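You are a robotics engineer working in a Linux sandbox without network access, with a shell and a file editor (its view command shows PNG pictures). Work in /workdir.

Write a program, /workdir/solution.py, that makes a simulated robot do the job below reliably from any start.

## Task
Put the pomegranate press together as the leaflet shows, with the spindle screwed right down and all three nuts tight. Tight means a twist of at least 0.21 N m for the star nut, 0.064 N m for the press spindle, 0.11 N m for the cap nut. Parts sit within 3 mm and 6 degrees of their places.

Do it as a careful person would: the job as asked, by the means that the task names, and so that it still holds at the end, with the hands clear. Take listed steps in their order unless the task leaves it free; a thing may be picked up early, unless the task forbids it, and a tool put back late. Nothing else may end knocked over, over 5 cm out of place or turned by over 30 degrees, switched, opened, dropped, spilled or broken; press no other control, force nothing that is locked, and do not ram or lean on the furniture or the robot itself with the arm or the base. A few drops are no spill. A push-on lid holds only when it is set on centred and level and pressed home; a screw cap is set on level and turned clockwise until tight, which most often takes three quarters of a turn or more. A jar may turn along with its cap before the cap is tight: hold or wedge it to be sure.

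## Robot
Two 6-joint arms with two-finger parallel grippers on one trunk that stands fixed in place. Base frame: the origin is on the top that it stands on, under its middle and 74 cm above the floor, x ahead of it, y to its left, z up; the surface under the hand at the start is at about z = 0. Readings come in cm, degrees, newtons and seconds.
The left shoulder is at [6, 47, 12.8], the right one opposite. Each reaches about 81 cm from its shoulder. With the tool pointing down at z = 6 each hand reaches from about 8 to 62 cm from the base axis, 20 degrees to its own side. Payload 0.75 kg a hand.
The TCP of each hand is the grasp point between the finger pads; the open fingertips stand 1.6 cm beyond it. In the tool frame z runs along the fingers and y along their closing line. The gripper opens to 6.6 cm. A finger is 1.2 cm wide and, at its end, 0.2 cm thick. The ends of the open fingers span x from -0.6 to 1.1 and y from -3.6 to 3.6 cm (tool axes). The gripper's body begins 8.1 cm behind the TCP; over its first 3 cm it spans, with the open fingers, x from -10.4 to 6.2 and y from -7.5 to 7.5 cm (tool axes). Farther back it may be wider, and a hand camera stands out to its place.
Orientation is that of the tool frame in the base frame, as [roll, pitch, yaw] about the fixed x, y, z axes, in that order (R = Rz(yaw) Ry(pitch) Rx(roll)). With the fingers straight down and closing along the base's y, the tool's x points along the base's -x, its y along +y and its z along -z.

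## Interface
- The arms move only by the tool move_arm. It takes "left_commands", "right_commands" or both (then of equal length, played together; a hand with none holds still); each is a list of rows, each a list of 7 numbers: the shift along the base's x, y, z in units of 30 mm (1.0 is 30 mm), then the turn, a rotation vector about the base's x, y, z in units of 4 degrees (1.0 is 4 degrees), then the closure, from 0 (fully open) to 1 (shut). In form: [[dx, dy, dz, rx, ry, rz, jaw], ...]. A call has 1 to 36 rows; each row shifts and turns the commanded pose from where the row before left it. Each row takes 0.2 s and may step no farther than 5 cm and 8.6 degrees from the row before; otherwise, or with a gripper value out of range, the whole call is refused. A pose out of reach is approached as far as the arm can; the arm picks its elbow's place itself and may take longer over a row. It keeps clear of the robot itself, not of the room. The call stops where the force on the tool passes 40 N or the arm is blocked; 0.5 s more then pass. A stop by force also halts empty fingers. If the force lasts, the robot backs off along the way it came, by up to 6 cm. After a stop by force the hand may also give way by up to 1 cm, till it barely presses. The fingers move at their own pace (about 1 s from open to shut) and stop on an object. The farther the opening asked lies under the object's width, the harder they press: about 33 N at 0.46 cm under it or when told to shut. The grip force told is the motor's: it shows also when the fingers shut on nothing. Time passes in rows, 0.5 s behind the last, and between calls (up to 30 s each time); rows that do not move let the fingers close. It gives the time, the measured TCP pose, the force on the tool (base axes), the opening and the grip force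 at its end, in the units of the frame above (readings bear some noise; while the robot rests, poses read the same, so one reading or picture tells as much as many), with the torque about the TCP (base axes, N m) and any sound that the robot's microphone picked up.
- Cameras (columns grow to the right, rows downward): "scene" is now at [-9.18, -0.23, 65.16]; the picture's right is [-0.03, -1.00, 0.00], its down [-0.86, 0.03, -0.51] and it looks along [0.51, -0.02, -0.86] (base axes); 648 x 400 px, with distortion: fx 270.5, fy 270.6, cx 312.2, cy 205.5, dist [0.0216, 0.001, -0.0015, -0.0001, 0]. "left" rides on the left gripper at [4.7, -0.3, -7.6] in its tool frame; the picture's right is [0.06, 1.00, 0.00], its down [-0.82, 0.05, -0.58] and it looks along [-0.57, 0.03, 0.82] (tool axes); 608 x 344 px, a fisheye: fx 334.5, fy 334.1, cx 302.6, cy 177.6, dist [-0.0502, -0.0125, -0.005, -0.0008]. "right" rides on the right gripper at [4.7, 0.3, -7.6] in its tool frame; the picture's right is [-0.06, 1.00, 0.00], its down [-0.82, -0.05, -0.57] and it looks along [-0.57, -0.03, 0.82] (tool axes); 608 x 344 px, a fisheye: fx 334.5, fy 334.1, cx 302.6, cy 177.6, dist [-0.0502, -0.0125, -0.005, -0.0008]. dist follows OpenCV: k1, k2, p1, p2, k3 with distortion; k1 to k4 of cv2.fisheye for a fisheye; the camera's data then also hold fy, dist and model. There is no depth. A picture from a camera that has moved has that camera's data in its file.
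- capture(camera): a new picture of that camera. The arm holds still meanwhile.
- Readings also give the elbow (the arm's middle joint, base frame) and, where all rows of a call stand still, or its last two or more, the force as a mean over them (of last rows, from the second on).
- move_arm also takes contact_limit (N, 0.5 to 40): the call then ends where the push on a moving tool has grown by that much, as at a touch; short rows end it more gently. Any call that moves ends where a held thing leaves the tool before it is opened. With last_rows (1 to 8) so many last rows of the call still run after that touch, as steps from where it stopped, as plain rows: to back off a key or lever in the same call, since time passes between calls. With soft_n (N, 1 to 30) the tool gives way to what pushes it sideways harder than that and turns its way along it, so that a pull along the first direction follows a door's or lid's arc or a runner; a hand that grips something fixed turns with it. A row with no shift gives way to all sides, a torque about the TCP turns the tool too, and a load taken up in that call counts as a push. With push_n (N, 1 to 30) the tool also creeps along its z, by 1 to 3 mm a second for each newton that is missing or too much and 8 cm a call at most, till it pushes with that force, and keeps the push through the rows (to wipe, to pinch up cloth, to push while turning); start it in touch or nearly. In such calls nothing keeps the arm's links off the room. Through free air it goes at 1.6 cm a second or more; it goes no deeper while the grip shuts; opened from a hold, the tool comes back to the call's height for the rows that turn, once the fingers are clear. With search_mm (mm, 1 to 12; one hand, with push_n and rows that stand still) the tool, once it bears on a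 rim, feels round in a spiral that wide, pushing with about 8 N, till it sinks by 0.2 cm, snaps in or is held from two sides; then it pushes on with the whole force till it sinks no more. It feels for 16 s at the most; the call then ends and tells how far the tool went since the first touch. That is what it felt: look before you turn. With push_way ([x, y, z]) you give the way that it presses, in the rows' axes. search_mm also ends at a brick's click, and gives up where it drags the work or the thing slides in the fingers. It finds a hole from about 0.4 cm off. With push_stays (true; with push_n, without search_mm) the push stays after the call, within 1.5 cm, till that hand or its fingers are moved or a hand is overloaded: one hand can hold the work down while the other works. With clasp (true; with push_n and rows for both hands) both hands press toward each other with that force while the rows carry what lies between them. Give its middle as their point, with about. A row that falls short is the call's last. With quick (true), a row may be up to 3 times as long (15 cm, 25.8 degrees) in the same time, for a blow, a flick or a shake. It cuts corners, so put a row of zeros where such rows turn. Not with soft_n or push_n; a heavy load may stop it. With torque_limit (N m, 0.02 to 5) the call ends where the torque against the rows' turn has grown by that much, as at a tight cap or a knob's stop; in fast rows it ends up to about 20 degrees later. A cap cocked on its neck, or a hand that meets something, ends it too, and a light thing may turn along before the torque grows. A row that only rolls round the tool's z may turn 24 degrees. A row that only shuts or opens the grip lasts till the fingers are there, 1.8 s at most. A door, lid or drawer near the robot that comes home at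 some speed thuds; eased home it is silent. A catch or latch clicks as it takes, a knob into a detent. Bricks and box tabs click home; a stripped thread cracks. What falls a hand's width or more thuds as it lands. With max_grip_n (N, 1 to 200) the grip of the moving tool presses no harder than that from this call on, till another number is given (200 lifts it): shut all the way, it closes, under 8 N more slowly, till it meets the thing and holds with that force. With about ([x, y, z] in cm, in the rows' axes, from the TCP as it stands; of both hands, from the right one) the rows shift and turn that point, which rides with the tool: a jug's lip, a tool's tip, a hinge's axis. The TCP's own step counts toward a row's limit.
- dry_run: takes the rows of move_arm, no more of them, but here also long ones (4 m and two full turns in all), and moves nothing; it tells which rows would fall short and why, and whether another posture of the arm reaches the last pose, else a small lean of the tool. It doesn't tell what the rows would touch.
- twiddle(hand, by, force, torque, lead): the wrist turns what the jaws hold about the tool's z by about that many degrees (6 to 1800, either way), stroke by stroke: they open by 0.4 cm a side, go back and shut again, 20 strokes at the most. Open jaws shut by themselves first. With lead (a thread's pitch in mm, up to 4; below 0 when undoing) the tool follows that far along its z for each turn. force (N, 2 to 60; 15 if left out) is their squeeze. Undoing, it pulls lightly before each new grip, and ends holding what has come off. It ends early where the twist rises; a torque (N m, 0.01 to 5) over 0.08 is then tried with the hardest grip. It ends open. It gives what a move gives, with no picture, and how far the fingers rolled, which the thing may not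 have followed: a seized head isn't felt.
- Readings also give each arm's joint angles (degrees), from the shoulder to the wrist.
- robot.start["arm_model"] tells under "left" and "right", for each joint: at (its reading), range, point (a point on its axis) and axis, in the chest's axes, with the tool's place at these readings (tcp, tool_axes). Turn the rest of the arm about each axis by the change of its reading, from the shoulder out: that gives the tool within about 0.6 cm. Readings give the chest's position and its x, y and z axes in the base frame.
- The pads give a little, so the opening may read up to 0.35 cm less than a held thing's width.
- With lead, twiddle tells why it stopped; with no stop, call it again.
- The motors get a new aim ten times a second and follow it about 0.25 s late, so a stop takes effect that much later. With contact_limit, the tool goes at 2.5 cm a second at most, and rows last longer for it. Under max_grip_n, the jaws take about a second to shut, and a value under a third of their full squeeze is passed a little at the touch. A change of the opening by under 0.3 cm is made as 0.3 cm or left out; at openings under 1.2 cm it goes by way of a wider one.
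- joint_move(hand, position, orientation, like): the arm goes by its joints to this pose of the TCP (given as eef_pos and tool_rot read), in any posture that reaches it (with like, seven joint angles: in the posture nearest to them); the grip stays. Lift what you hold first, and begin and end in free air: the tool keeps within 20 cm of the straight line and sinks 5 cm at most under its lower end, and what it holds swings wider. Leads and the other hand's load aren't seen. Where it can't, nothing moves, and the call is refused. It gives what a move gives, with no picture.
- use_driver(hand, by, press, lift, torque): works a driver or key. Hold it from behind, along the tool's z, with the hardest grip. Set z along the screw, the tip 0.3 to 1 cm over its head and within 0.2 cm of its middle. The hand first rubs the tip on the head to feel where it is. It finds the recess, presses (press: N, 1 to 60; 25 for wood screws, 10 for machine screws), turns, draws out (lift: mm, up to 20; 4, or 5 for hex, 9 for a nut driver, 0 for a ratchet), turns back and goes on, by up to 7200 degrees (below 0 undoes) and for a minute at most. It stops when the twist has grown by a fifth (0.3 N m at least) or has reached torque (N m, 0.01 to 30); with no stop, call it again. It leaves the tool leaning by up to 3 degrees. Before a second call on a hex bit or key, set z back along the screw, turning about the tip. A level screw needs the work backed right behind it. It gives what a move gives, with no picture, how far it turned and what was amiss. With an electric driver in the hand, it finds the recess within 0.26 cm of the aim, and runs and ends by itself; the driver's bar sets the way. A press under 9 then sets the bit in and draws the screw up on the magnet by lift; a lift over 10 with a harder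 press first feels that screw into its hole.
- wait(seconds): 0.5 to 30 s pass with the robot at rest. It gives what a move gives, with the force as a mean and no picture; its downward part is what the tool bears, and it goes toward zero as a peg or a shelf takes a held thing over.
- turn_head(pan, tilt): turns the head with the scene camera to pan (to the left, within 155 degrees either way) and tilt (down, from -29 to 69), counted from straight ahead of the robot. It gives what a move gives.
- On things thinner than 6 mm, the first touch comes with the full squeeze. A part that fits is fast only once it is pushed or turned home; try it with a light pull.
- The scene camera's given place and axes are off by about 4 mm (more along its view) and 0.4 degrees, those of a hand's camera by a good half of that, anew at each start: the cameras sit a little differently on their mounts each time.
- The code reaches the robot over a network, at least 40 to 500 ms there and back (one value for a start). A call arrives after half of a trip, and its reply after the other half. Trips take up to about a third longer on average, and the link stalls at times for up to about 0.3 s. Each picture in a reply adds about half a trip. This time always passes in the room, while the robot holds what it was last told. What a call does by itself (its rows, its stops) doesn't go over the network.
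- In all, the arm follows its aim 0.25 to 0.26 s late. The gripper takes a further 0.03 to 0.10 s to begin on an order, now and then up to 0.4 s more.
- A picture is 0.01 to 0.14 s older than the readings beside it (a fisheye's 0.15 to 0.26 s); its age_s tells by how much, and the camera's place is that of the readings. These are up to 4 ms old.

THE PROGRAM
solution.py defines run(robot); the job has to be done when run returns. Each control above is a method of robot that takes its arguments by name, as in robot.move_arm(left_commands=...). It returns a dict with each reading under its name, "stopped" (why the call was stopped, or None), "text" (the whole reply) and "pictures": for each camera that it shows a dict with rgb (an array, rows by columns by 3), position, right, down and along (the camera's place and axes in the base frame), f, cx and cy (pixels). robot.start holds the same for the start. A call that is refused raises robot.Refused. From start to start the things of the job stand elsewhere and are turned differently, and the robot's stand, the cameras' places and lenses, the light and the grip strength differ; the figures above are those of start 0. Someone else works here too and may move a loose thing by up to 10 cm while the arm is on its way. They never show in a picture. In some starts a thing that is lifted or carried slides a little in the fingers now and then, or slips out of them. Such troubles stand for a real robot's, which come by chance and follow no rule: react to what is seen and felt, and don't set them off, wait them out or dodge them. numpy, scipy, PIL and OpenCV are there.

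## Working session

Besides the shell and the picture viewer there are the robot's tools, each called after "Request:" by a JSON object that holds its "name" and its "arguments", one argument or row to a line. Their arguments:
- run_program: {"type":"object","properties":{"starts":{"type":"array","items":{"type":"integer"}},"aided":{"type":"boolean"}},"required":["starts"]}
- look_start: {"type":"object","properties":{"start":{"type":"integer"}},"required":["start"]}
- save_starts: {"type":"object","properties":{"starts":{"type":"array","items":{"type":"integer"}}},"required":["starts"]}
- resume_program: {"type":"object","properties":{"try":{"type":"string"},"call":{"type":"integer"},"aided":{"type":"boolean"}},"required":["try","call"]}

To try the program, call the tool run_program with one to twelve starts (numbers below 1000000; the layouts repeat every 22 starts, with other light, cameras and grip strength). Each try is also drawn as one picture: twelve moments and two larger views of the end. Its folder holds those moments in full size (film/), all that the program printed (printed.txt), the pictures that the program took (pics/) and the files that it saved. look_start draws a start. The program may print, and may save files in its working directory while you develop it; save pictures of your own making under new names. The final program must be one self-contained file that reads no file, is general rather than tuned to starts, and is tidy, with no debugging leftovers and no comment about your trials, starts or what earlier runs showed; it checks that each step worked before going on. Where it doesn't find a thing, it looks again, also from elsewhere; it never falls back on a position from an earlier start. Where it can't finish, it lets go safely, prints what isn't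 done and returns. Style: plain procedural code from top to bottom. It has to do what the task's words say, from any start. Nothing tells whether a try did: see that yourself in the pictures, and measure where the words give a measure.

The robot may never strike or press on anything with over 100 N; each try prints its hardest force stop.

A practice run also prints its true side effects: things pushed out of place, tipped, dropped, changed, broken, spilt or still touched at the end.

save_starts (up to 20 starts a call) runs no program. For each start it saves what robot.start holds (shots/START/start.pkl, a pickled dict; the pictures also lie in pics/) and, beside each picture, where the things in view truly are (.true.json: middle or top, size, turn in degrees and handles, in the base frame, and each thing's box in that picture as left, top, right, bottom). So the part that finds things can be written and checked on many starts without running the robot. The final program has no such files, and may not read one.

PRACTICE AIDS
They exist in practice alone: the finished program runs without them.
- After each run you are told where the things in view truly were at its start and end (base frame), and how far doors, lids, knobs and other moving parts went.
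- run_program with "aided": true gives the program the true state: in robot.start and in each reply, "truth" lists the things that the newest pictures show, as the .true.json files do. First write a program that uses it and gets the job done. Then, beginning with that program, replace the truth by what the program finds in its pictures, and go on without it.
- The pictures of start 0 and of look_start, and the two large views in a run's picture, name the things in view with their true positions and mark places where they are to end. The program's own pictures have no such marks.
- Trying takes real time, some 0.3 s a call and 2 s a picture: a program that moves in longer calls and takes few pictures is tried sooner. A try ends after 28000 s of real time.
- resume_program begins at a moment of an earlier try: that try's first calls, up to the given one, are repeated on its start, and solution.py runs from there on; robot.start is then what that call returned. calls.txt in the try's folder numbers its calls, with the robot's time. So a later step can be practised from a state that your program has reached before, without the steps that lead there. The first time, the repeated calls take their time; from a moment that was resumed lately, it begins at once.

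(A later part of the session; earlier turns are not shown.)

```bash
cd /workdir; cat src/h_look.py; cat src/g_move.py
```

```text
from g_move import *
from scipy.optimize import least_squares
# ---------------------------------------------------------------- measuring with the hand cameras

FINGER_OUTLINE = np.array([(-3.3, 0.88, -7.2), (-0.1, 0, 1.66), (0.9, 0, 1.7), (0.85, 0.25, 1.62), (1.76, 2.15, -2.85),
                           (2.54, 2.0, -4.29), (2.54, 2.6, -4.29), (3.2, 3.0, -5.6), (2.0, 5.0, -8.1), (0, 3, -9.5)])


def finger_shape(sign):
    shape = new_shape()
    for a, b, count in (((1.0, -0.009, 1.699), (-0.133, -0.02, 1.686), 6), ((-0.133, -0.02, 1.686), (-2.572, 0.661, -5), 24),
                        ((0.881, 0.323, 1.5), (1.682, 2.027, -2.5), 20), ((2.559, 1.6, -4.332), (2.559, 2.2, -4.332), 4)):
        add_line(shape, np.multiply(a, (1, sign, 1)), np.multiply(b, (1, sign, 1)), count)
    return shape


def finger_mask(lens, mount, gap):
    mask = np.zeros(lens.size[::-1], np.uint8)
    outline = np.linspace(FINGER_OUTLINE, np.roll(FINGER_OUTLINE, -1, 0), 8, endpoint=False, axis=1).reshape(-1, 3)
    for sign in (-1, 1):
        pixels = project(lens, apply(inv(mount), (outline + (0, gap / 2, 0)) * (1, sign, 1)))
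        cv2.fillPoly(mask, [np.round(pixels * 8).astype(np.int32)], 1, shift=3)
    return cv2.dilate(mask, np.ones((5, 5), np.uint8)).astype(np.float32)


def hand_view(job, arm):
    picture = job.robot.capture(camera=arm.side)["pictures"][arm.side]
    view = make_view(picture, frame(hand_pose(arm) @ arm.mount))
    view.mask = finger_mask(view.lens, arm.mount, arm.gap)
    return view


def looking_at(arm, point, distance, azimuth, lean=0.0, bank=0.0):
    """The tool pose that shows the point between the fingers."""
    T = tool_pose((0, 0, 0), azimuth, lean) @ pose(R=rot((bank, 0, 0)))
    return shifted(T, point - apply(T @ arm.mount, (0, 0, distance)))


def bring_camera(job, arm, point, distance, like):
    """Travels to a free pose, turned much like the given one, from which the hand's camera shows the point."""
    room, across = surroundings(job, arm), unit(np.cross(point - SHOULDER[arm.side], UP))
    changes = itertools.product((0, -30, 30, -70, 70, -120, 120, 180), (0, 12, -12, 25, -25, 40), (0, 3, 7, 12))
    for turn, lean, farther in sorted(changes, key=lambda change: np.abs(change) @ (0.1, 0.25, 0.7)):
        T = pose(R=rot(across * lean)) @ spin(turn) @ like
        T = shifted(T, point - apply(T @ arm.mount, (0, -1.5, distance + farther)))
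        if within_limits(motor_angles(arm, T), 2) and tilt_of(T @ arm.mount) > 115 and clearance(room, T, 2) > 2 and plan(arm, room, T):
            return travel(job, arm, T)
    raise Trouble("the camera can't be brought over a place")


def calibrate_mount(job, arm):
    """Finds where the camera really sits from the edges of the fingers at several openings."""
    camera = frame(arm.mount, (0.2, 0.2, 0.3, 0.17, 0.17, 0.17))
    sights = []
    for gap in (3.0, 4.8, FULL_GAP):
        set_gap(job, arm, gap)
        relax(job, arm)
        view = make_view(job.robot.capture(camera=arm.side)["pictures"][arm.side], camera)
        sights.append((view, [frame(pose((0, sign * arm.gap / 2, 0)), shape=finger_shape(sign)) for sign in (-1, 1)], []))
    fit(sights, (25, 14, 8, 4, 2))
    arm.mount = camera.T


def shift_scores(view, edges, reach):
    """For each shift of the edges in the picture, how well they then lie on edges that run the same way."""
    if not hasattr(view, "slopes"):
        clear = 1 if view.mask is None else 1 - view.mask[..., None]
        soft = 10 * view.light ** (0.5 / GAMMA)
        view.slopes = [cv2.Sobel(soft, -1, dx, 1 - dx) / 8 * clear for dx in (1, 0)]
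    gx, gy = (cv2.copyMakeBorder(g, *[reach] * 4, cv2.BORDER_CONSTANT) for g in view.slopes)
    some = slice(None, None, len(edges.index) // 130 + 1)
    scores = []
    for (x, y), (a, b) in zip(np.round(edges.pixels[some]).astype(int), edges.normals[some]):
        X, Y = (g[y:y + 2 * reach + 1, x:x + 2 * reach + 1] for g in (gx, gy))
        strength = np.maximum(norm(X * a + Y * b) - norm(X * b - Y * a), 0)
        scores.append(strength / (strength + 6))
    return cv2.GaussianBlur(np.mean(scores, 0), (0, 0), 1.2)


def search(view, body, bodies, solids, radius, turns=(0,)):
    """Moves the frame that carries the bodies to where their edges match best, and refines it. Gives the match."""
    start, camera = body.T, world(view.camera)
    guesses = []
    for turn in turns:
        body.T = start @ spin(turn)
        found = [visible_edges(view, other, bodies + solids) for other in bodies]
        edges = Record(**{key: np.concatenate([getattr(e, key) for e in found]) for key in ("index", "pixels", "normals")})
        if len(edges.index) < 10:
            continue
        middle = np.vstack([apply(world(e.body), e.points) for e in found]).mean(0)
        reach = int(min(radius * view.lens.f[0] / norm(middle - camera[:3, 3]), 60)) + 2
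        scores = shift_scores(view, edges, reach)
        rows, columns = np.nonzero(scores == cv2.dilate(scores, np.ones((5, 5))))
        for k in np.argsort(-scores[rows, columns])[:3]:
            ray = camera[:3, :3] @ pixel_rays(view.lens, pixels_of(view, middle) + (columns[k] - reach, rows[k] - reach))[0]
            sight = middle - camera[:3, 3]
            shift = ray * (sight[2] / ray[2] if unit(sight)[2] < -0.5 else norm(sight)) - sight
            above = np.eye(4) if body.parent is None else world(body.parent)
            guesses.append((scores[rows[k], columns[k]], inv(above) @ shifted(world(body), shift)))
    guesses.sort(key=lambda guess: -guess[0])
    best = 0.0, start, None
    for score, T in guesses[:4]:
        if score > 0.7 * guesses[0][0]:
            body.T = T
            fit([(view, bodies, solids)], (6, 3, 2))
            best = max(best, (agreement(view, bodies, solids), body.T, body.covariance), key=lambda found: found[0])
    _, body.T, body.covariance = best
    return best[0]


def best_of(choices):
    return max(choices, key=lambda choice: choice[0], default=(-9, None))


def solve_errors(arm, mark, first, sightings):
    """Joint offsets and gains, and a place of the mark near its first, that explain the sightings. Gives their misfits."""

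    def misfits(x):
        arm.errors, mark.T = x[:12], first @ flat(x[12], x[13], 0, x[14])
        return np.array([weight @ as_six(inv(true_pose(arm, q) @ seen) @ mark.T) for q, seen, weight in sightings])

    spread = np.r_[2.5, 0.7, 0.7, 2.5, 2.5, 4, np.full(6, 0.8), 0.8, 0.8, 3]
    x = least_squares(lambda x: np.r_[misfits(x).ravel(), x / spread], np.zeros(15), loss="soft_l1", f_scale=1.5).x
    return norm(misfits(x))


def calibrate_arm(job, arm, mark, count):
    """Looks at a thing from well spread postures to learn how the tool's true pose differs from the read one."""
    set_gap(job, arm, FULL_GAP)
    room = surroundings(job, arm)
    large = mark.kind == "base"
    centre = apply(mark.T, (0, -2, 4) if large else (0, 0, 1))
    toward = bearing(centre - SHOULDER[arm.side])
    poses = [looking_at(arm, centre, distance, toward + azimuth, lean, bank) for distance in ((26, 32) if large else (21, 26))
             for azimuth in range(-120, 121, 30) for lean in (-10, 10, 30, 45) for bank in (-12, 12)]
    poses = [(motor_angles(arm, T), T) for T in poses]
    poses = [(q, T) for q, T in poses if within_limits(q, 4) and abs(q[3]) < 50 and clearance(room, T, 3) > 4]
    sightings, visited, first = [], [arm.q], mark.T
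    for _ in range(2 * count):
        if not poses or len(sightings) >= count:
            break
        spread = [min(norm((q - v) * (2, 2, 1, 2, 1, 0.5)) for v in visited) for q, _ in poses]
        q, T = poses.pop(int(np.argmax(spread)))
        try:
            travel(job, arm, T)
        except Trouble:
            continue
        visited.append(q)
        view = hand_view(job, arm)
        mark.T = flat(*mark.T[:2, 3], 0, yaw_of(mark.T))
        seen = frame(mark.T, (2, 2, 1, 3, 3, 6), shape=mark.shape)
        carried = [frame(thing.T, parent=seen, shape=thing.shape) for thing in job.things.values() if thing.parent is mark]
        early = len(sightings) < 2
        if search(view, seen, [seen] + carried, [], 4.5 if early else 2, range(-12, 13, 4) if early else (-2, 2)) > 0.3:
            doubt = 2 * seen.covariance + np.diag(np.square([0.1, 0.1, 0.1, 0.25, 0.25, 0.35]))
            sightings.append((arm.q, inv(arm.hand.T) @ seen.T, np.linalg.cholesky(np.linalg.inv(doubt)).T))
            misfits = solve_errors(arm, mark, first, sightings)
    if len(sightings) < 3 or np.median(misfits) > 5:
        raise Trouble(f"the {mark.kind} was not seen well enough to calibrate the {arm.side} arm")
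    arm.calibrated = True
    print('  calibrated', arm.side, misfits, arm.errors)  #DBG
from f_room import *
# ---------------------------------------------------------------- moving the arms

FULL_GAP = 6.6
JOINT_PLAY = np.array([0.1, 1.0, 0.4, 0.13, 0.18, 0.16])
BEARS_WEIGHT = np.array([0, 1, 1, 0, 0, 0])
MISS_WEIGHTS = np.array([1, 1, 0.3, 0.02, 0.02, 0.1])


class Trouble(Exception):
    """A step did not work; the job goes on by trying it afresh."""


def new_arm(start, side):
    T = read_pose(start, side)
    return Record(side=side, q=inverse(side, T, np.inf), aim=T, aim_known=False, jaw=0.0, gap=start[side + "_finger_gap"],
                  errors=np.zeros(12), mount=inv(T) @ camera_pose(start["pictures"][side]), calibrated=False,
                  sag=np.array([0, 0.8, 0.3, 0, 0, 0]), play=JOINT_PLAY.copy(), load=None, load_gap=0.0, hand=frame(T))


def is_keyed(thing):
    return thing.kind in ("pan", "bar")


def turn_on_seat(thing):
    turn = yaw_of(inv(thing.holder.T) @ world(thing))
    return round(turn / thing.spec.turn) * thing.spec.turn if is_keyed(thing) else turn


def is_over_seat(thing):
    return norm((inv(thing.holder.T) @ world(thing))[:2, 3] - thing.seat[:2]) < 0.8


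def put_on_seat(thing):
    thing.T, thing.parent = raised(flat(*thing.seat, turn_on_seat(thing)), thing.spec.slack), thing.holder


def command(job, name, **arguments):
    """Calls the robot and takes over its readings."""
    try:
        job.reply = getattr(job.robot, name)(**arguments)
    except job.robot.Refused as refusal:
        raise Trouble(f"{name} was refused: {refusal}")
    for side, arm in job.arms.items():
        arm.q = inverse(side, read_pose(job.reply, side), np.inf)
        arm.gap = job.reply[side + "_finger_gap"]
        arm.hand.T = hand_pose(arm)
    for arm in job.arms.values():
        if arm.load is not None and (arm.gap < 0.5 * arm.load_gap or "left the tool" in (job.reply["stopped"] or "")):
            raise lose_load(arm)
    return job.reply


def lose_load(arm):
    """A part that slips out over its seat is looked for there first."""
    thing, arm.load = arm.load, None
    if is_over_seat(thing):
        put_on_seat(thing)
    else:
        thing.T, thing.parent, thing.seen = flat(*world(thing)[:2, 3]), None, False
    lose_aim(arm)
    return Trouble(f"the {thing.name} slipped out of the fingers")


def lose_aim(arm):
    """The robot has chosen its commanded pose itself; it lies near the pose that was reached."""
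    arm.aim, arm.aim_known = forward(arm.side, arm.q - np.maximum(arm.sag - arm.play, 0) * BEARS_WEIGHT), False


def regain_aim(job, arm):
    """Gives the arm a known commanded pose again. Only in free air."""
    aim = forward(arm.side, np.clip(arm.q - arm.sag * BEARS_WEIGHT, JOINT_LOW, JOINT_HIGH))
    angles = Rotation.from_matrix(aim[:3, :3]).as_euler("xyz", degrees=True)
    try:
        command(job, "joint_move", hand=arm.side, position=aim[:3, 3].tolist(), orientation=angles.tolist(),
                like=job.reply[arm.side + "_joint angles"])
    except Trouble:
        return
    arm.aim, arm.aim_known, arm.sag = aim, True, arm.sag * BEARS_WEIGHT


def play(job, arm, rows, **options):
    """False if the robot stopped or fell short."""
    for k in range(0, len(rows), 36):
        reply = command(job, "move_arm", **{arm.side + "_commands": rows[k:k + 36]}, **options)
        if reply["stopped"] or "short" in reply["text"]:
            lose_aim(arm)
            return False
    return True


def send(job, arm, poses, **options):
    """Plays these commanded poses."""
    rows = []
    for T in poses:
        shift, turn = (T - arm.aim)[:3, 3], rotvec(T @ inv(arm.aim))
        parts = int(max(norm(shift) / 4.8, norm(turn) / 8.3)) + 1
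        rows += [[*map(float, np.r_[shift / 3, turn / 4] / parts), float(arm.jaw)]] * parts
        arm.aim = T
    return play(job, arm, rows, **options)


def roll(job, arm, degrees, rate=23.0, **options):
    """Turns the tool about its own axis, by so many degrees a row at the most. Above zero screws in."""
    count = int(abs(degrees) / (rate if arm.aim_known else min(rate, 8.3))) + 1
    row = [0.0, 0.0, 0.0, *map(float, arm.aim[:3, 2] * degrees / count / 4), float(arm.jaw)]
    arm.aim = arm.aim @ spin(degrees)
    return play(job, arm, [row] * count, **options)


def follow(job, arm, path, free=True, **options):
    """Drives through the motor angles, aiming beyond them by what each joint's friction holds back."""
    ways = [np.zeros(6)]
    for step in np.diff([arm.q] + path, axis=0):
        ways.append(np.clip(ways[-1] + step / 0.04, -1, 1))
    aims = [q - arm.sag + way * arm.play for q, way in zip([arm.q] + path, [ways[1], *ways[1:]])]
    aims += [aims[-1]] * 2 + [path[-1] - arm.sag] * free
    done = send(job, arm, [forward(arm.side, q) for q in aims], **options)
    if done and free:
        surprise = (arm.q - path[-1]) * (np.abs(ways[-1]) == 1)
        arm.sag += surprise * np.maximum(0.6 * BEARS_WEIGHT, 0.1 if arm.aim_known else 0.5)
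        arm.play = np.clip(arm.play - surprise * ways[-1] * (0.05 + 0.15 * BEARS_WEIGHT), 0.4 * JOINT_PLAY, 2.5 * JOINT_PLAY)
    return done


def relax(job, arm):
    """Aims at the middle of the joints' play, so that the arm neither presses nor creeps."""
    send(job, arm, [forward(arm.side, arm.q - arm.sag)])


def miss(arm, goal, point=(0, 0, 0), q=None):
    now = true_pose(arm, arm.q if q is None else q)
    return np.r_[apply(goal, point) - apply(now, point), rotvec(goal @ inv(now))]


def fine_step(arm, goal, point):
    """The turns of the shoulder and the wrist that bring a point of the tool to its place nearby.

    The friction of the waist and the elbow would throw the point sideways, so they rest."""
    fine, step = [1, 3, 4, 5], np.zeros(6)
    for _ in range(2):
        error = miss(arm, goal, point, arm.q + step)
        J = np.array([error - miss(arm, goal, point, arm.q + step + np.eye(6)[j] * 0.1) for j in fine]) / 0.1
        step[fine] += np.linalg.lstsq(J.T * MISS_WEIGHTS[:, None], error * MISS_WEIGHTS, rcond=0.02)[0]
    return step


def settle(job, arm, goal, point=(0, 0, 0), tolerance=0.05):
    """Brings a point of the tool to its place."""
    for attempt in range(7):
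        error = miss(arm, goal, point)
        if norm(error * MISS_WEIGHTS) < tolerance * max(1, 0.35 * attempt):
            return True
        if norm(error[:2]) > 0.3 or abs(error[2]) > 0.6 or norm(error[3:5]) > 0.8:
            q = motor_angles(arm, goal)
        else:
            step = fine_step(arm, goal, point)
            q = arm.q + np.clip(step, -1, 1) * (np.abs(step) > (0, 0.1, 0, 0.05, 0.05, 0.15))
        if q is None or not follow(job, arm, [q]):
            break
    return False


def slide(job, arm, goal, step=1.0, **options):
    """A straight move of the tool."""
    path = line_path(arm, hand_pose(arm), goal, step)
    if path is None:
        raise Trouble("a straight move is out of reach")
    return follow(job, arm, path, **options)


def travel(job, arm, goal, ignore=()):
    """A move through free air, round whatever is in the way."""
    for _ in range(3):
        room = surroundings(job, arm, ignore)
        drifted = not arm.aim_known or norm(arm.sag * (1 - BEARS_WEIGHT)) > 0.3
        if drifted and clearance(room, hand_pose(arm)) > 2.0:
            regain_aim(job, arm)
        margins = (1.8, 0.9) if arm.calibrated else (3.5, 2.5)
        path = plan(arm, room, goal, margins[0]) or plan(arm, room, goal, margins[1])
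        if path is None:
            break
        if follow(job, arm, path):
            return
    raise Trouble("no free way to a pose")


def approach(job, arm, goal, ignore=()):
    """A straight move where that is free, else one round what is in the way."""
    room, path = surroundings(job, arm, ignore), line_path(arm, hand_pose(arm), goal)
    if path is not None and all(clearance(room, true_pose(arm, q)) > 0.4 for q in path):
        follow(job, arm, path)
    else:
        travel(job, arm, goal, ignore)


def rise(job, arm, height):
    """Lifts the tool straight up, as far as it reaches."""
    goal = raised(hand_pose(arm), height)
    while line_path(arm, hand_pose(arm), goal) is None and miss(arm, goal)[2] > 0.5:
        goal = raised(goal, -0.3)
    for _ in range(3):
        slide(job, arm, goal, 0.6)
        if miss(arm, goal)[2] < 0.4:
            break


def park(job, arm):
    sign = np.sign(SHOULDER[arm.side][1])
    goal = tool_pose((27, 54 * sign, 27), 18 * sign)
    if norm(miss(arm, goal)[:3]) > 3:
        travel(job, arm, goal)


def set_gap(job, arm, gap, force=200):
    if gap == FULL_GAP and arm.jaw == 0:
        return
    arm.jaw = float(np.clip(1 - gap / FULL_GAP, 0, 1))
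    for _ in range(4):
        before = arm.gap
        send(job, arm, [arm.aim] * 2, max_grip_n=force)
        if abs(arm.gap - gap) < 0.12 or abs(arm.gap - before) < 0.03:
            break
```

```bash
cd /workdir; cat src/x_tail.py; cat e9.py; cat build.py; cat ed.py; cat both.sh; ls
```

```text
import pickle, os, sys, time, numpy as np
np.set_printoptions(precision=2,suppress=True,linewidth=250)
np.set_printoptions(legacy='1.25')
NAMES={'press base':'base','juice cup':'cup','seed catcher':'catcher','juice pan':'pan','drain disc':'disc','press basket':'basket','press plunger':'plunger','spacer tube':'tube','crossbar':'bar','washer':'washer','star nut':'star','press spindle':'spindle','hand grip':'grip','cap nut':'cap'}
def truth_pose(o):
    k=NAMES[o['name']]; c=np.array(o['centre']); T=flat(*c,o['yaw'])@pose(R=rot((o['tilt'],0,0)))
    return T@pose((0,{'base':3.4,'pan':1.58}.get(k,0),-o['size'][2]/2))
def truth_things(truth):
    out={}
    for o in truth or []:
        if o['name'] in NAMES:
            k=NAMES[o['name']]; n=k
            if k in('tube','washer','star'): n=k+(' 2' if k+' 1' in out else ' 1')
            out[n]=truth_pose(o)
    return out
class Spy:
    "records calls and pictures"
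    def __init__(s,robot): s.r=robot; s.start=robot.start; s.Refused=robot.Refused; s.log=[]; s.n=0; s.last=robot.start; s.truth=robot.start.get('truth'); s.known=truth_things(s.truth); s.job=None; os.makedirs('shots',exist_ok=True)
    def __getattr__(s,name):
        def call(**kw):
            if s.last.get('time',0)>CAP[0]: raise SystemError('dev time cap')
            r=getattr(s.r,name)(**kw)
            if 'time' in r and 'left_eef_pos' in r: s.last=r
            for c,p in (r.get('pictures') or {}).items():
                s.truth=r.get('truth'); s.known.update(truth_things(s.truth)); p=dict(p); p['rgb']=cv2.imencode('.jpg',p['rgb'],[1,97,cv2.IMWRITE_JPEG_SAMPLING_FACTOR,0x111111])[1]
                pickle.dump(dict(cam=c,pic=p,truth=r.get('truth'),call=len(s.log)+1,job=frozen(s.job),state={k:v for k,v in s.last.items() if k not in('pictures','text','truth')}),open(f'shots/{s.n:03d}.pkl','wb')); s.n+=1; SHOT[0]=s.n-1
            s.log.append((name,kw,{k:v for k,v in r.items() if k not in('pictures','truth')}))
            extra=[l for l in r.get('text','').split('\n') if any(w in l for w in ('sound','heard','thud','crack','click'))] if name!='capture' else []
            if (r.get('stopped') and 'torque_limit' not in kw) or extra: print('  !!',len(s.log),name,r.get('stopped'),extra)
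            return r
        return call
    def save(s,**extra): pickle.dump(dict(log=s.log,**extra),open('data.pkl','wb'))
SHOT=[0]; CAP=[3100]
def debug_trouble(job,th=None):
    if th is None: return
    B=job.robot.known.get('base'); n=len(job.robot.log); open(f'state_t{n}.pkl','wb').write(frozen(job))
    print('  ? call',n,'shot',SHOT[0],'t',job.reply.get('time'),'est',world(th)[:3,3],[(P[:3,3].round(1).tolist(),round(tilt_of(P))) for m,P in job.robot.known.items() if m.split()[0]==th.kind])
def frozen(job):
    if job is None: return None
    r,rep=job.robot,job.reply; job.robot=None; job.reply={k:v for k,v in rep.items() if k not in('pictures','truth')}
    for t in job.things.values(): t.shape=None
    b=pickle.dumps(job); job.robot,job.reply=r,rep
    for t in job.things.values(): t.shape=SHAPES[t.kind]
    return b
def thaw(b,robot=None):
    job=pickle.loads(b); job.robot=robot; vars(job).setdefault('wall',68.)
    for t in job.things.values():
        t.shape=SHAPES[t.kind]
        vars(t).setdefault('failed',[]); vars(t).setdefault('fallen',False); vars(t).setdefault('measured',False); t.holder=job.things['base']
        if hasattr(t,'spec'): t.spec=PARTS.get('lying '*t.lying+t.kind,PARTS[t.kind]); t.hover=t.depth+(2.8 if is_keyed(t) else 1.8); vars(t).setdefault('held_match',1.)
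    if robot is not None: robot.job=job
    return job
def mark(job,name):
    open(f'state_{name}.pkl','wb').write(frozen(job)); print(f'== {name} call {len(job.robot.log)} shot {SHOT[0]} t={job.reply.get("time")}',flush=True)
def restore(robot,run,name): return thaw(open(f'/workdir/runs/{run}/state_{name}.pkl','rb').read(),robot)

_search=search
def draw(view,bodies,solids,tag):
    if not view.lens.fisheye: return
    im=cv2.resize((255*(view.rgb[:,:,::-1]/255.)**.75).astype(np.uint8),None,fx=1.5,fy=1.5,interpolation=cv2.INTER_CUBIC) if not hasattr(view,'im') else view.im
    for b in bodies:
        e=visible_edges(view,b,list(bodies)+list(solids))
        if not len(e.index): continue
        find_edges(e,2); w=edge_errors(e,1.0)[2]
        for p,ww in zip(e.pixels,w): cv2.circle(im,tuple(np.round(((p+.5)*1.5-.5)*16).astype(int)),16,(0,255,0) if ww>.15 else (255,0,255),-1,cv2.LINE_AA,4)
    if not hasattr(view,'im'): view.no=SHOT[0]; view.tag=''
    view.im=im; view.tag+=tag+' '; o=im[::-1,::-1].copy(); cv2.putText(o,f'{view.no} {view.tag}',(4,16),0,.6,(0,255,255),1)
    os.makedirs('fits',exist_ok=True); cv2.imwrite(f'fits/{view.no:03d}.jpg',o,[1,85])
def search(view,body,bodies,solids,*a,**k):
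    m=_search(view,body,bodies,solids,*a,**k); draw(view,bodies,solids,f"{getattr(bodies[0],'name','')} {m:.2f}"); return m
def nearest_true(job,th):
    T=truth_things(job.robot.truth); B=job.robot.known.get('base'); est=inv(job.things['base'].T)@world(th)
    c=[inv(B)@P for n,P in T.items() if n.split()[0]==th.kind and B is not None]
    return (min(c,key=lambda P:norm(P[:3,3]-est[:3,3])) if c else None),est
def truly(job,th):
    P,est=nearest_true(job,th); B=job.robot.known.get('base')
    return '' if P is None else f'| true {P[:3,3]} tilt {tilt_of(P):.0f} yaw {yaw_of(P):.0f} base {as_six(B)[[0,1,5]].round(1)}'
def debug_truth(job,arm):
    th=arm.load; P,est=nearest_true(job,th)
    if P is not None:
        mid=(0,0,th.shape.corners[:,2].max()/2)
        print('  est-true (mid)',apply(est,mid)-apply(P,mid),'tilt',round(tilt_of(est),1),round(tilt_of(P),1),'yaw',round(wrap(yaw_of(est)-yaw_of(P),180),1) if is_keyed(th) else '')
_new_job=new_job; _run=run
def new_job(robot):
    job=_new_job(robot)
    if isinstance(robot,Spy): robot.job=job
    return job
def logged(f,robot):
    "runs f with prints going to log.txt; only a digest is printed"
    import io,contextlib,traceback
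    robot=Spy(robot)
    with open('log.txt','w',buffering=1) as out, contextlib.redirect_stdout(out):
        try: f(robot)
        except Exception: print('CRASH',traceback.format_exc()[-900:])
    robot.save(); L=open('log.txt').read().split('\n'); last=[l for l in L if l.startswith('==')][-1:]
    print(last,[l[:70] for l in L if l.startswith(('Trouble','CRASH','Not','The'))][:8])
def run(robot): logged(_run,robot)
def true_of(job,thing,near):
    c=[(norm(np.array(o['centre'])[:2]-near[:2]),o) for o in job.robot.truth or [] if NAMES.get(o['name'])==thing.kind]
    return min(c,key=lambda x:x[0])[1] if c else None
def drop(job,thing,rng,height,leans):
    arm=job.arms['right']
    set_goal(thing); score,T=choose_grasp(job,arm,thing,thing.T)
    if score<0.6: return None
    fetch(job,arm,thing)
    room=surroundings(job,arm)
    places=table_places(job,thing,[arm])
    for k in range(200):
        P=places[rng.integers(min(len(places),8))][:3,3]
        T=tool_pose((P[0],P[1],height+rng.uniform(0,4)),rng.uniform(0,360),rng.choice(leans))
        T=shifted(T,(P-middle_of(thing.shape,T@in_hand(arm)))*(1,1,0))
        if within_limits(motor_angles(arm,T),3) and clearance(room,T,1)>1.5 and plan(arm,room,T): break
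    else: T=None
    if T is not None: travel(job,arm,T)
    W=world(thing); arm.load=None; thing.T=flat(*W[:2,3]); thing.parent=None; thing.seen=False
    set_gap(job,arm,FULL_GAP); rise(job,arm,4); park(job,arm)
    head_view(job); o=true_of(job,thing,W[:3,3])
    print('DROP',thing.name,'tilt at release',round(tilt_of(W)),W[:3,3],'shot',SHOT[0],o and (o['centre'],o['tilt'],o['yaw']))
    return o
def exp(robot):
    job=new_job(robot); keep_trying(job,get_ready); mark(job,'ready'); arm=job.arms['right']
    rng=np.random.default_rng(int(abs(job.things['base'].T[0,3])*1000))
    for name in ['washer 1','cap','star 1','cup','catcher','plunger','basket','star 2','disc','grip','bar']:
        thing=job.things[name]
        try:
            free_hands(job)
            o=drop(job,thing,rng,4 if name=='washer 1' else 9,(0,) if name=='washer 1' else (-85,-75,-65,75,85,60))
            if o is None: continue
            mark(job,'drop '+name)
            if name=='washer 1':
                try:
                    look_round(job); fetch(job,arm,thing); v=hand_view(job,arm); measure_held(job,arm,v,True); print('WASHER',true_of(job,thing,world(thing)[:3,3]),world(thing)[:3,3],tilt_of(world(thing)))
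                except Trouble as t: print('Trouble',t); debug_trouble(job,thing)
                continue
            c=np.array(o['centre']); job.clutter.append((c[0],c[1],3.5,5))
            for dist,turn,lean in ((27,0,-15),(16,0,0),(16,70,-15)):
                bring_camera(job,arm,c+rng.normal(0,1,3)*(1,1,0),dist,tool_pose(c,bearing(c-SHOULDER['right'])+turn,lean)); hand_view(job,arm)
                o2=true_of(job,thing,c); print('VIEW',name,dist,'shot',SHOT[0],o2 and (o2['centre'],o2['tilt'],o2['yaw']))
        except Trouble as t: print('Trouble',t)
def run(robot): logged(exp,robot)
import sys,re,glob
def body(final):
    out=[]
    for f in sorted(glob.glob('/workdir/src/[a-w]_*.py')):
        s=open(f).read()
        s=re.sub(r'^from [a-z]_\w+ import \*\n','',s,flags=re.M)
        if 'a_geo' not in f: s=re.sub(r'^from scipy.*\n','',s,flags=re.M)
        if final: s=re.sub(r'^.*#DBG\n','',s,flags=re.M)
        out.append(s.strip('\n'))
    return '\n\n\n'.join(out)+'\n'
if __name__=='__main__':
    if sys.argv[1]=='final': s=body(True)
    else: s=body(False)+'\n'+open('/workdir/src/x_tail.py').read()+'\n'+(open(sys.argv[1]).read() if sys.argv[1]!='dev' else '')
    open('/workdir/solution.py','w').write(s); compile(s,'solution.py','exec')
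def edit(f,*pairs):
    if '.' not in f: f=f'/workdir/src/{f}.py'
    s=open(f).read()
    for a,b in pairs:
        assert a in s,a
        s=s.replace(a,b)
    open(f,'w').write(s)
(OMP_NUM_THREADS=1 python $1 'range(0,11)' $2 > v/a.txt 2>&1 & OMP_NUM_THREADS=1 python $1 'range(11,22)' $2 > v/b.txt 2>&1; wait); cat v/a.txt v/b.txt
both.sh
build.py
calls.py
dv.py
e1.py
e10.py
e2.py
e3.py
e4.py
e5.py
e6.py
e7.py
e8.py
e9.py
ed.py
fits
fm.py
ghost.py
hm.py
hm2.py
lg.py
lu.sh
lu0.py
lu1.py
lu2.py
m1.py
m2.py
m3.py
m4.py
mont.py
mt.py
mv.py
old
pics
plot.py
q1.py
q10.py
q11.py
q12.py
q13.py
q14.py
q15.py
q16.py
q17.py
q18.py
q19.py
q2.py
q20.py
q21.py
q22.py
q23.py
q24.py
q25.py
q26.py
q27.py
q28.py
q3.py
q30.py
q31.py
q32.py
q33.py
q4.py
q5.py
q6.py
q7.py
q8.py
q9.py
rp.py
runs
shots
solution.py
sp0.py
sp1.py
sp2.py
sp3.py
sp4.py
sp5.py
sp6.py
sp7.py
src
st.py
stack.py
start0
t1.py
t2.py
t3.py
t4.py
t5.py
t6.py
t7.py
t_base.py
t_err.py
t_err2.py
t_fing.py
t_lag.py
t_p1.py
t_p2.py
t_parts.py
t_plan.py
tip.pkl
tk.py
top.py
tr.py
v
z1.py
z10.py
z11.py
z12.py
z13.py
z14.py
z2.py
z3.py
z4.py
z5.py
z6.py
z7.py
z8.py
z9.py
```

```bash
cd /workdir; cat src/f_room.py; cat ghost.py; cat rp.py
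```

```text
from c_arm import *
from d_fit import *
from e_parts import *
# ---------------------------------------------------------------- keeping clear of things

ROBOT_POSTS = [(0, 0, 6.5, 4), (-2, 0, 5, 70), (6, 47, 11.3, 15), (6, -47, 11.3, 15), (6, 47, 8, 18), (6, -47, 8, 18),
               (-8, 47, 10, 8), (-8, -47, 10, 8)]
CRUISE = 8.0


def lattice(x, y, z, step):
    axes = [np.linspace(a, b, int(np.ceil(abs(b - a) / step)) + 1) for a, b in (x, y, z)]
    return np.stack(np.meshgrid(*axes), -1).reshape(-1, 3)


def balls(points, radius):
    """Rows of x, y, z, the reach sideways and the reach downward."""
    return np.c_[points, np.full((len(points), 2), radius)]


HAND_BODY = np.vstack([balls(lattice((-2, 2), (-6.5, 6.5), (-10.5, -9.1), 1.7), 1.1),
                       balls(lattice((-9, -3), (-1, 1), (-14, -10.9), 2.0), 1.5),
                       balls(lattice((3.6, 5.4), (-0.5, 0.5), (-9, -7.4), 1.0), 1.1),
                       balls(lattice((0, 0), (0, 0), (-21, -13), 2.7), 4.0)])
FINGER = balls(np.vstack([lattice((0.02 - 0.36 * back, 0.95 + 0.2 * back), (0.12, 0.12 + 0.43 * min(back, 7)),
                                  (1.55 - back, 1.55 - back), 0.5 + 0.15 * back)
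                          for back in (0, 0.6, 1.3, 2.1, 3, 4, 5.2, 6.5, 8)]), 0.15)


def hand_balls(gap):
    finger = FINGER + (0, gap / 2, 0, 0, 0)
    return np.vstack([HAND_BODY, finger, finger * (1, -1, 1, 1, 1)])


def link_balls(side, q):
    upper, fore, _ = arm_links(side, q)
    return balls(np.r_[apply(upper, np.outer([12, 18, 24, 30.6], UP)), apply(fore, np.outer([6, 12, 18, 24, 30], UP))], 3.6)


def posts_of(thing):
    """Upright cylinders (x, y, radius, top) that enclose the thing."""
    T = world(thing)
    if tilt_of(T) < 20:
        return [(*apply(T, (x, y, top))[:2], radius, T[2, 3] + top) for x, y, radius, top in thing.shape.posts]
    return [(x, y, max(r0, r1), z + max(r0, r1)) for _, _, r0, z0, r1, z1 in thing.shape.skins if z1 > z0
            for x, y, z in apply(T, np.outer(np.linspace(z0 + 0.3, z1 - 0.3, int(z1 - z0) + 2), UP))]


def with_parts(job, holder):
    return [holder] + [thing for thing in job.things.values() if thing.parent is holder]


def in_hand(arm):
    return inv(arm.hand.T) @ world(arm.load)


def load_balls(arm):
    shape, held = arm.load.shape, in_hand(arm)
    if tilt_of(world(arm.load)) > 20:
        return balls(apply(held, shape.corners), 0.3)
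    return np.array([(*apply(held, (x, y, 0)), radius, 0.1) for x, y, radius, _ in shape.posts])


def surroundings(job, arm, ignore=(), gap=None, load=True):
    """What the arm has to keep clear of, and the hand with whatever it carries."""
    carried = [other.load for other in job.arms.values()]
    posts = ROBOT_POSTS + [post for thing in job.things.values() if thing.seen
                           and not any(thing is other for other in [*ignore, *carried]) for post in posts_of(thing)]
    other = job.arms["left" if arm.side == "right" else "right"]
    hand = hand_balls(arm.gap if gap is None else gap)
    if load and arm.load is not None:
        hand = np.r_[hand, load_balls(arm)]
    return Record(posts=np.array(posts + job.clutter), leaflet=job.things["leaflet"], wall=job.wall, hand=hand, side=arm.side,
                  other=np.r_[link_balls(other.side, other.q), balls(apply(hand_pose(other), np.outer([-2, -9, -16], UP)), 8)])


def clearance(room, T, floor=-9.0):
    """The least distance between the arm, with its tool at T, and its surroundings or a floor at this height."""
    q = inverse(room.side, T)
    if q is None:
        return -9.0
    moving = np.r_[np.c_[apply(T, room.hand[:, :3]), room.hand[:, 3:]], link_balls(room.side, q)[4:]]
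    x, y, z, radius, drop = moving.T
    low = z - drop
    posts = room.posts[room.posts[:, 3] > low.min() - 6]
    posts = posts[norm(posts[:, :2] - T[:2, 3]) - posts[:, 2] < norm(moving[:, :2] - T[:2, 3]).max() + 8]
    gaps = np.maximum(np.hypot(x[:, None] - posts[:, 0], y[:, None] - posts[:, 1]) - posts[:, 2] - radius[:, None],
                      low[:, None] - posts[:, 3])
    deep, aside, _ = apply(inv(room.leaflet.T), moving[:, :3]).T
    leaflet = np.max([0.5 * z - 0.866 * deep, np.abs(aside) - LEAFLET[1], z - LEAFLET[2]], axis=0) - radius
    coarse = moving[radius > 1]
    arms = norm(coarse[:, None, :3] - room.other[:, :3]) - coarse[:, 3:4] - room.other[:, 3] - 2
    return float(min(gaps.min(initial=10.0), leaflet.min(), (room.wall - x - radius).min(), low.min() - floor,
                     low[drop > 1].min() - 0.5, arms.min()))


def joint_path(a, b):
    steps = max(np.abs(b - a) / (3, 3, 3, 6, 5, 6.5))
    return list(np.linspace(a, b, int(np.ceil(steps)) + 1)[1:])


def line_path(arm, start, goal, step=1.0):
    """Motor angles along a straight line of the tool, or None where the arm can't follow it."""
    turn = rotvec(goal @ inv(start))
    count = max(1, int(np.ceil(max(norm(goal[:3, 3] - start[:3, 3]) / step, norm(turn) / 4))))
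    path = [motor_angles(arm, pose(start[:3, 3] + (goal - start)[:3, 3] * t, rot(turn * t) @ start[:3, :3]))
            for t in np.arange(1, count + 1) / count]
    if any(q is None for q in path) or not within_limits(path[-1]) or np.abs(np.diff(path, axis=0)).max(initial=0) > 40:
        return None
    return path


def is_free(arm, room, path, margin):
    order = sorted(range(len(path)), key=lambda k: k % 4)
    return all(clearance(room, true_pose(arm, path[k]), CRUISE - margin) > margin for k in order)


def ways_out(arm, room, T, margin):
    """Short paths from T up into free air, each a list of motor angles that begins at T."""
    first = motor_angles(arm, T)
    inward = unit((SHOULDER[arm.side] - T[:3, 3]) * (1, 1, 0))
    ways = [[first]] if is_free(arm, room, [first], margin) else []
    usual = [(0, direction) for direction in (UP, -T[:3, 2], unit(UP + 0.5 * inward), unit(UP + 1.5 * inward))]
    for lift, direction in usual + [(lift, unit((*xy, 1.2))) for lift in (3, 9) for xy in circle(1, 6)]:
        if lift and len(ways) > 2:
            break
        way, least, kept = [first], clearance(room, T), -6
        for distance in np.arange(1.5, 27, 1.5):
            step = shifted(T, UP * min(distance, lift) + direction * max(distance - lift, 0))
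            q = motor_angles(arm, step)
            room_left = clearance(room, step) if within_limits(q, -1.5) else -9
            if room_left < min(margin, least - 0.15):
                break
            way, least = way + [q], max(least, room_left)
            if distance >= kept + 6 and is_free(arm, room, [q], margin):
                ways.append(way)
                kept = distance
    return sorted(ways, key=len)


def plan(arm, room, goal, margin=1.8):
    """Motor angles that take the tool to the goal without touching anything, or None."""
    if not within_limits(motor_angles(arm, goal)):
        return None
    outs, ins = ways_out(arm, room, hand_pose(arm), margin), ways_out(arm, room, goal, margin)
    pairs = sorted(((a, b) for a in outs for b in ins), key=lambda pair: len(pair[0]) + len(pair[1]))
    for out, back in pairs[:30] + pairs[30::3]:
        middle = joint_path(out[-1], back[-1])
        if is_free(arm, room, middle, margin):
            return out[1:] + middle + back[-2::-1]
    for out, back in pairs[::-7][:8]:
        for shoulder, elbow, pitch in ((-15, 85, 105), (-30, 90, 100), (0, 70, 90)):
            high = [np.array([q[0], shoulder, elbow, 0, pitch, q[5]]) for q in (out[-1], back[-1])]
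            middle = joint_path(out[-1], high[0]) + joint_path(*high) + joint_path(high[1], back[-1])
            if is_free(arm, room, middle, margin):
                return out[1:] + middle + back[-2::-1]
    return None
import sys,time,io,contextlib,traceback
exec(open('rp.py').read())
import t4
def upd(arm): arm.hand.T=hand_pose(arm)
ROWS=[0]
def follow(job,arm,path,free=True,**o): arm.q=np.array(path[-1]); upd(arm); ROWS[0]+=len(path)+8; return True
def set_gap(job,arm,gap,force=200): arm.jaw=1-gap/6.6; arm.gap=gap if gap else 3.0; ROWS[0]+=10
def relax(job,arm): ROWS[0]+=5
def regain_aim(job,arm): pass
def roll(job,arm,d,rate=23,**o): arm.q[5]+=d; upd(arm); return 'torque_limit' not in o
def hand_view(job,arm): ROWS[0]+=10
def look_past_load(*a): pass
def measure_held(*a,**k): return .5
def measure_base(*a): return .5
def close_on(job,arm,thing,spec,force): arm.jaw=1; arm.gap=spec.width; ROWS[0]+=10
def follow_base(*a): return .5
def measure_spindle(job,arm,thing): thing.measured=True
def is_threaded(*a): return True
def measure_loose(*a): ROWS[0]+=10
def measure_seated(job,arm,thing,*a): return .5,flat(*thing.seat,yaw_of(thing.T))
def calibrate_mount(*a): pass
def calibrate_arm(job,arm,*a): arm.calibrated=True
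def tighten(*a): return 1
SP=pickle.load(open('v/spindles.pkl','rb'))
for k in (12,16): SP[k]=SP[k]@pose((0,0,4.1))@pose(R=rot((180,0,0)))@pose((0,0,-4.1))
def look_round(job): [park(job,a) for a in job.arms.values()]
def truly(*a): return ''
def debug_truth(*a): pass
def mark(*a): pass
for k in eval(sys.argv[1]) if __name__=='__main__' else []:
    job=thaw(open(f'v/job{k}.pkl','rb').read()); T=t4.truth_all(k); sh=(T['base']-job.things['base'].T)[:3,3]*(1,1,0); job.reply={h+n:[0,0,0] for h in ('left','right') for n in('_force','_ft_torque','_finger_force')}; job.reply['stopped']=None
    for n,th in job.things.items():
        if n=='spindle':
            th.T=shifted(SP[k],-sh); th.seen=True
        if not th.seen:
            c=[X for m,X in T.items() if m.split()[0]==th.kind]; o=job.things['star 1'].T
            th.T=shifted(flat(*max(c,key=lambda X:norm((X-o)[:3,3]))[:2,3]),-sh); th.seen=True
    map_clutter(job,t4.views(k)[0]); job.wall=wall_foot(t4.views(k)[0],job.edge)-1
    job.arms['right'].calibrated=True; out=[]; ROWS[0]=0; t0=time.time()
    for a in job.arms.values(): a.aim_known=True
    for n in STEPS:
        th=job.cur=job.things[n]; f=io.StringIO(); err=''
        with contextlib.redirect_stdout(f):
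            st=frozen(job)
            try: fit_part(job,th)
            except Trouble as e:
                open(f'v/g{k}_{n}.pkl','wb').write(st); open(f'v/g{k}_{n}_end.pkl','wb').write(frozen(job))
                err=f'!!{e} [{traceback.extract_tb(e.__traceback__)[-2].name}]'; th.T=flat(*th.spec.seats[th.number]); th.parent=job.things['base']; th.done=True
                for a in job.arms.values(): a.load=None; a.q=motor_angles(a,tool_pose((27,54*np.sign(SHOULDER[a.side][1]),27),0)); upd(a)
        L=f.getvalue().split('\n'); g=[l.split()[1] for l in L if l.startswith('  grasp')]; h=[l.split()[1][0]+l.split()[2]+l.split()[3][:4] for l in L if l.startswith('  handover')]
        if h or err or min(map(float,g+['9']))<1: out.append(f"{n} {' '.join(g+h)} {err}")
        if 'dragged' in f.getvalue(): out.append('DRAG')
    print(k,round(time.time()-t0),ROWS[0]//5,out,flush=True)
import sys,pickle,glob
exec(open('/workdir/build.py').read().split("if __name__")[0])
exec(body(False)); exec(open('/workdir/src/x_tail.py').read())
def rdir(n): return glob.glob(f'/workdir/runs/{n:03d}_*' if isinstance(n,int) else f'/workdir/runs/{n[0]:03d}_start{n[1]}')[0]
def load(n): return pickle.load(open(rdir(n)+'/data.pkl','rb'))
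def state(n,name): return thaw(open(rdir(n)+f'/state_{name}.pkl','rb').read())
def shot(n,i):
    "job (as it was when the picture was taken), view and record of a recorded picture"
    s=pickle.load(open(rdir(n)+f'/shots/{i:03d}.pkl','rb')); p=s['pic']; p['rgb']=cv2.imdecode(p['rgb'],1); job=thaw(s['job'])
    job.robot=Record(capture=lambda camera:{'pictures':{camera:p}},truth=s['truth'],known=truth_things(s['truth']))
    v=make_view(p,frame(shifted(camera_pose(p),job.head_shift))) if s['cam']=='scene' else hand_view(job,job.arms[s['cam']])
    return job,v,s
from mt import mont
def over(view,bodies,solids=(),sc=1.5,crop=False,tag=''):
    im=cv2.resize((255*(view.rgb[:,:,::-1]/255.)**.75).astype(np.uint8),None,fx=sc,fy=sc,interpolation=cv2.INTER_CUBIC); P=[]
    for b in bodies:
        e=visible_edges(view,b,list(bodies)+list(solids))
        if not len(e.index): continue
        find_edges(e,2); w=edge_errors(e,1.0)[2]; P.append((e.pixels+.5)*sc-.5)
        for p,ww in zip(P[-1],w): cv2.circle(im,tuple(np.round(p*16).astype(int)),16,(0,255,0) if ww>.15 else (255,0,255),-1,cv2.LINE_AA,4)
    if crop and P:
        P=np.vstack(P); a=np.maximum(P.min(0)-25,0).astype(int); b=(P.max(0)+25).astype(int); im=im[a[1]:b[1],a[0]:b[0]]
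    im=im[::-1,::-1].copy() if view.lens.fisheye else im
    cv2.putText(im,str(tag),(4,16),0,.6,(0,255,255),1); return im
def dimfit(sights,P,Sg,reaches=(4,3,2,2,1.5)):
    "bodies with .make(P) are rebuilt; frames with sigma are free"
    keys=list(Sg); P0=dict(P); free=[]
    for view,bodies,_ in sights:
        for f in chain(view.camera)+[g for b in bodies for g in chain(b)]:
            if f.sigma.any() and not any(f is g for g in free): free.append(f)
    allb={id(b):b for _,bs,os_ in sights for b in bs+os_ if hasattr(b,'make')}
    sigma=np.r_[np.maximum(np.concatenate([f.sigma for f in free]),1e-5),[Sg[k] for k in keys]]
    for reach in reaches:
      for tol in reach*np.array([.6,.4]):
        made={}
        for b in allb.values():
            if b.make not in made: made[b.make]=[b.make(P)]+[b.make({**P,k:P[k]+.01}) for k in keys]
            b.shape=made[b.make][0]
        H=np.diag(sigma**-2.); pull=H@np.r_[np.concatenate([as_six(inv(f.prior)@f.T) for f in free]),[P[k]-P0[k] for k in keys]]
        for view,bodies,others in sights:
            for b in bodies:
                e=visible_edges(view,b,bodies+others)
                if not len(e.index): continue
                find_edges(e,reach); placed,err,w,g=edge_errors(e,tol); J=edge_jacobian(e,placed,g,free); K=np.zeros((len(err),len(keys)))
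                if hasattr(b,'make'):
                    T=world(b); eye=apply(inv(T),world(view.camera)[:3,3])
                    for j,sh in enumerate(made[b.make][1:]): K[:,j]=(((edges_seen_from(sh,eye)[0][e.index]-e.points)@T[:3,:3].T)*g).sum(1)/.01
                J=np.c_[J,K]; W=J.T*w/tol**2; H+=W@J; pull+=W@err
        st=np.linalg.solve(H,-pull)
        for i,f in enumerate(free): f.T=f.T@from_six(st[6*i:6*i+6])
        for j,k in enumerate(keys): P[k]+=st[6*len(free)+j]
    sd=np.sqrt(np.diag(np.linalg.inv(H)))[6*len(free):]
    print({k:f'{P[k]:.3f}~{s:.3f}' for k,s in zip(keys,sd)})
search=_search
```

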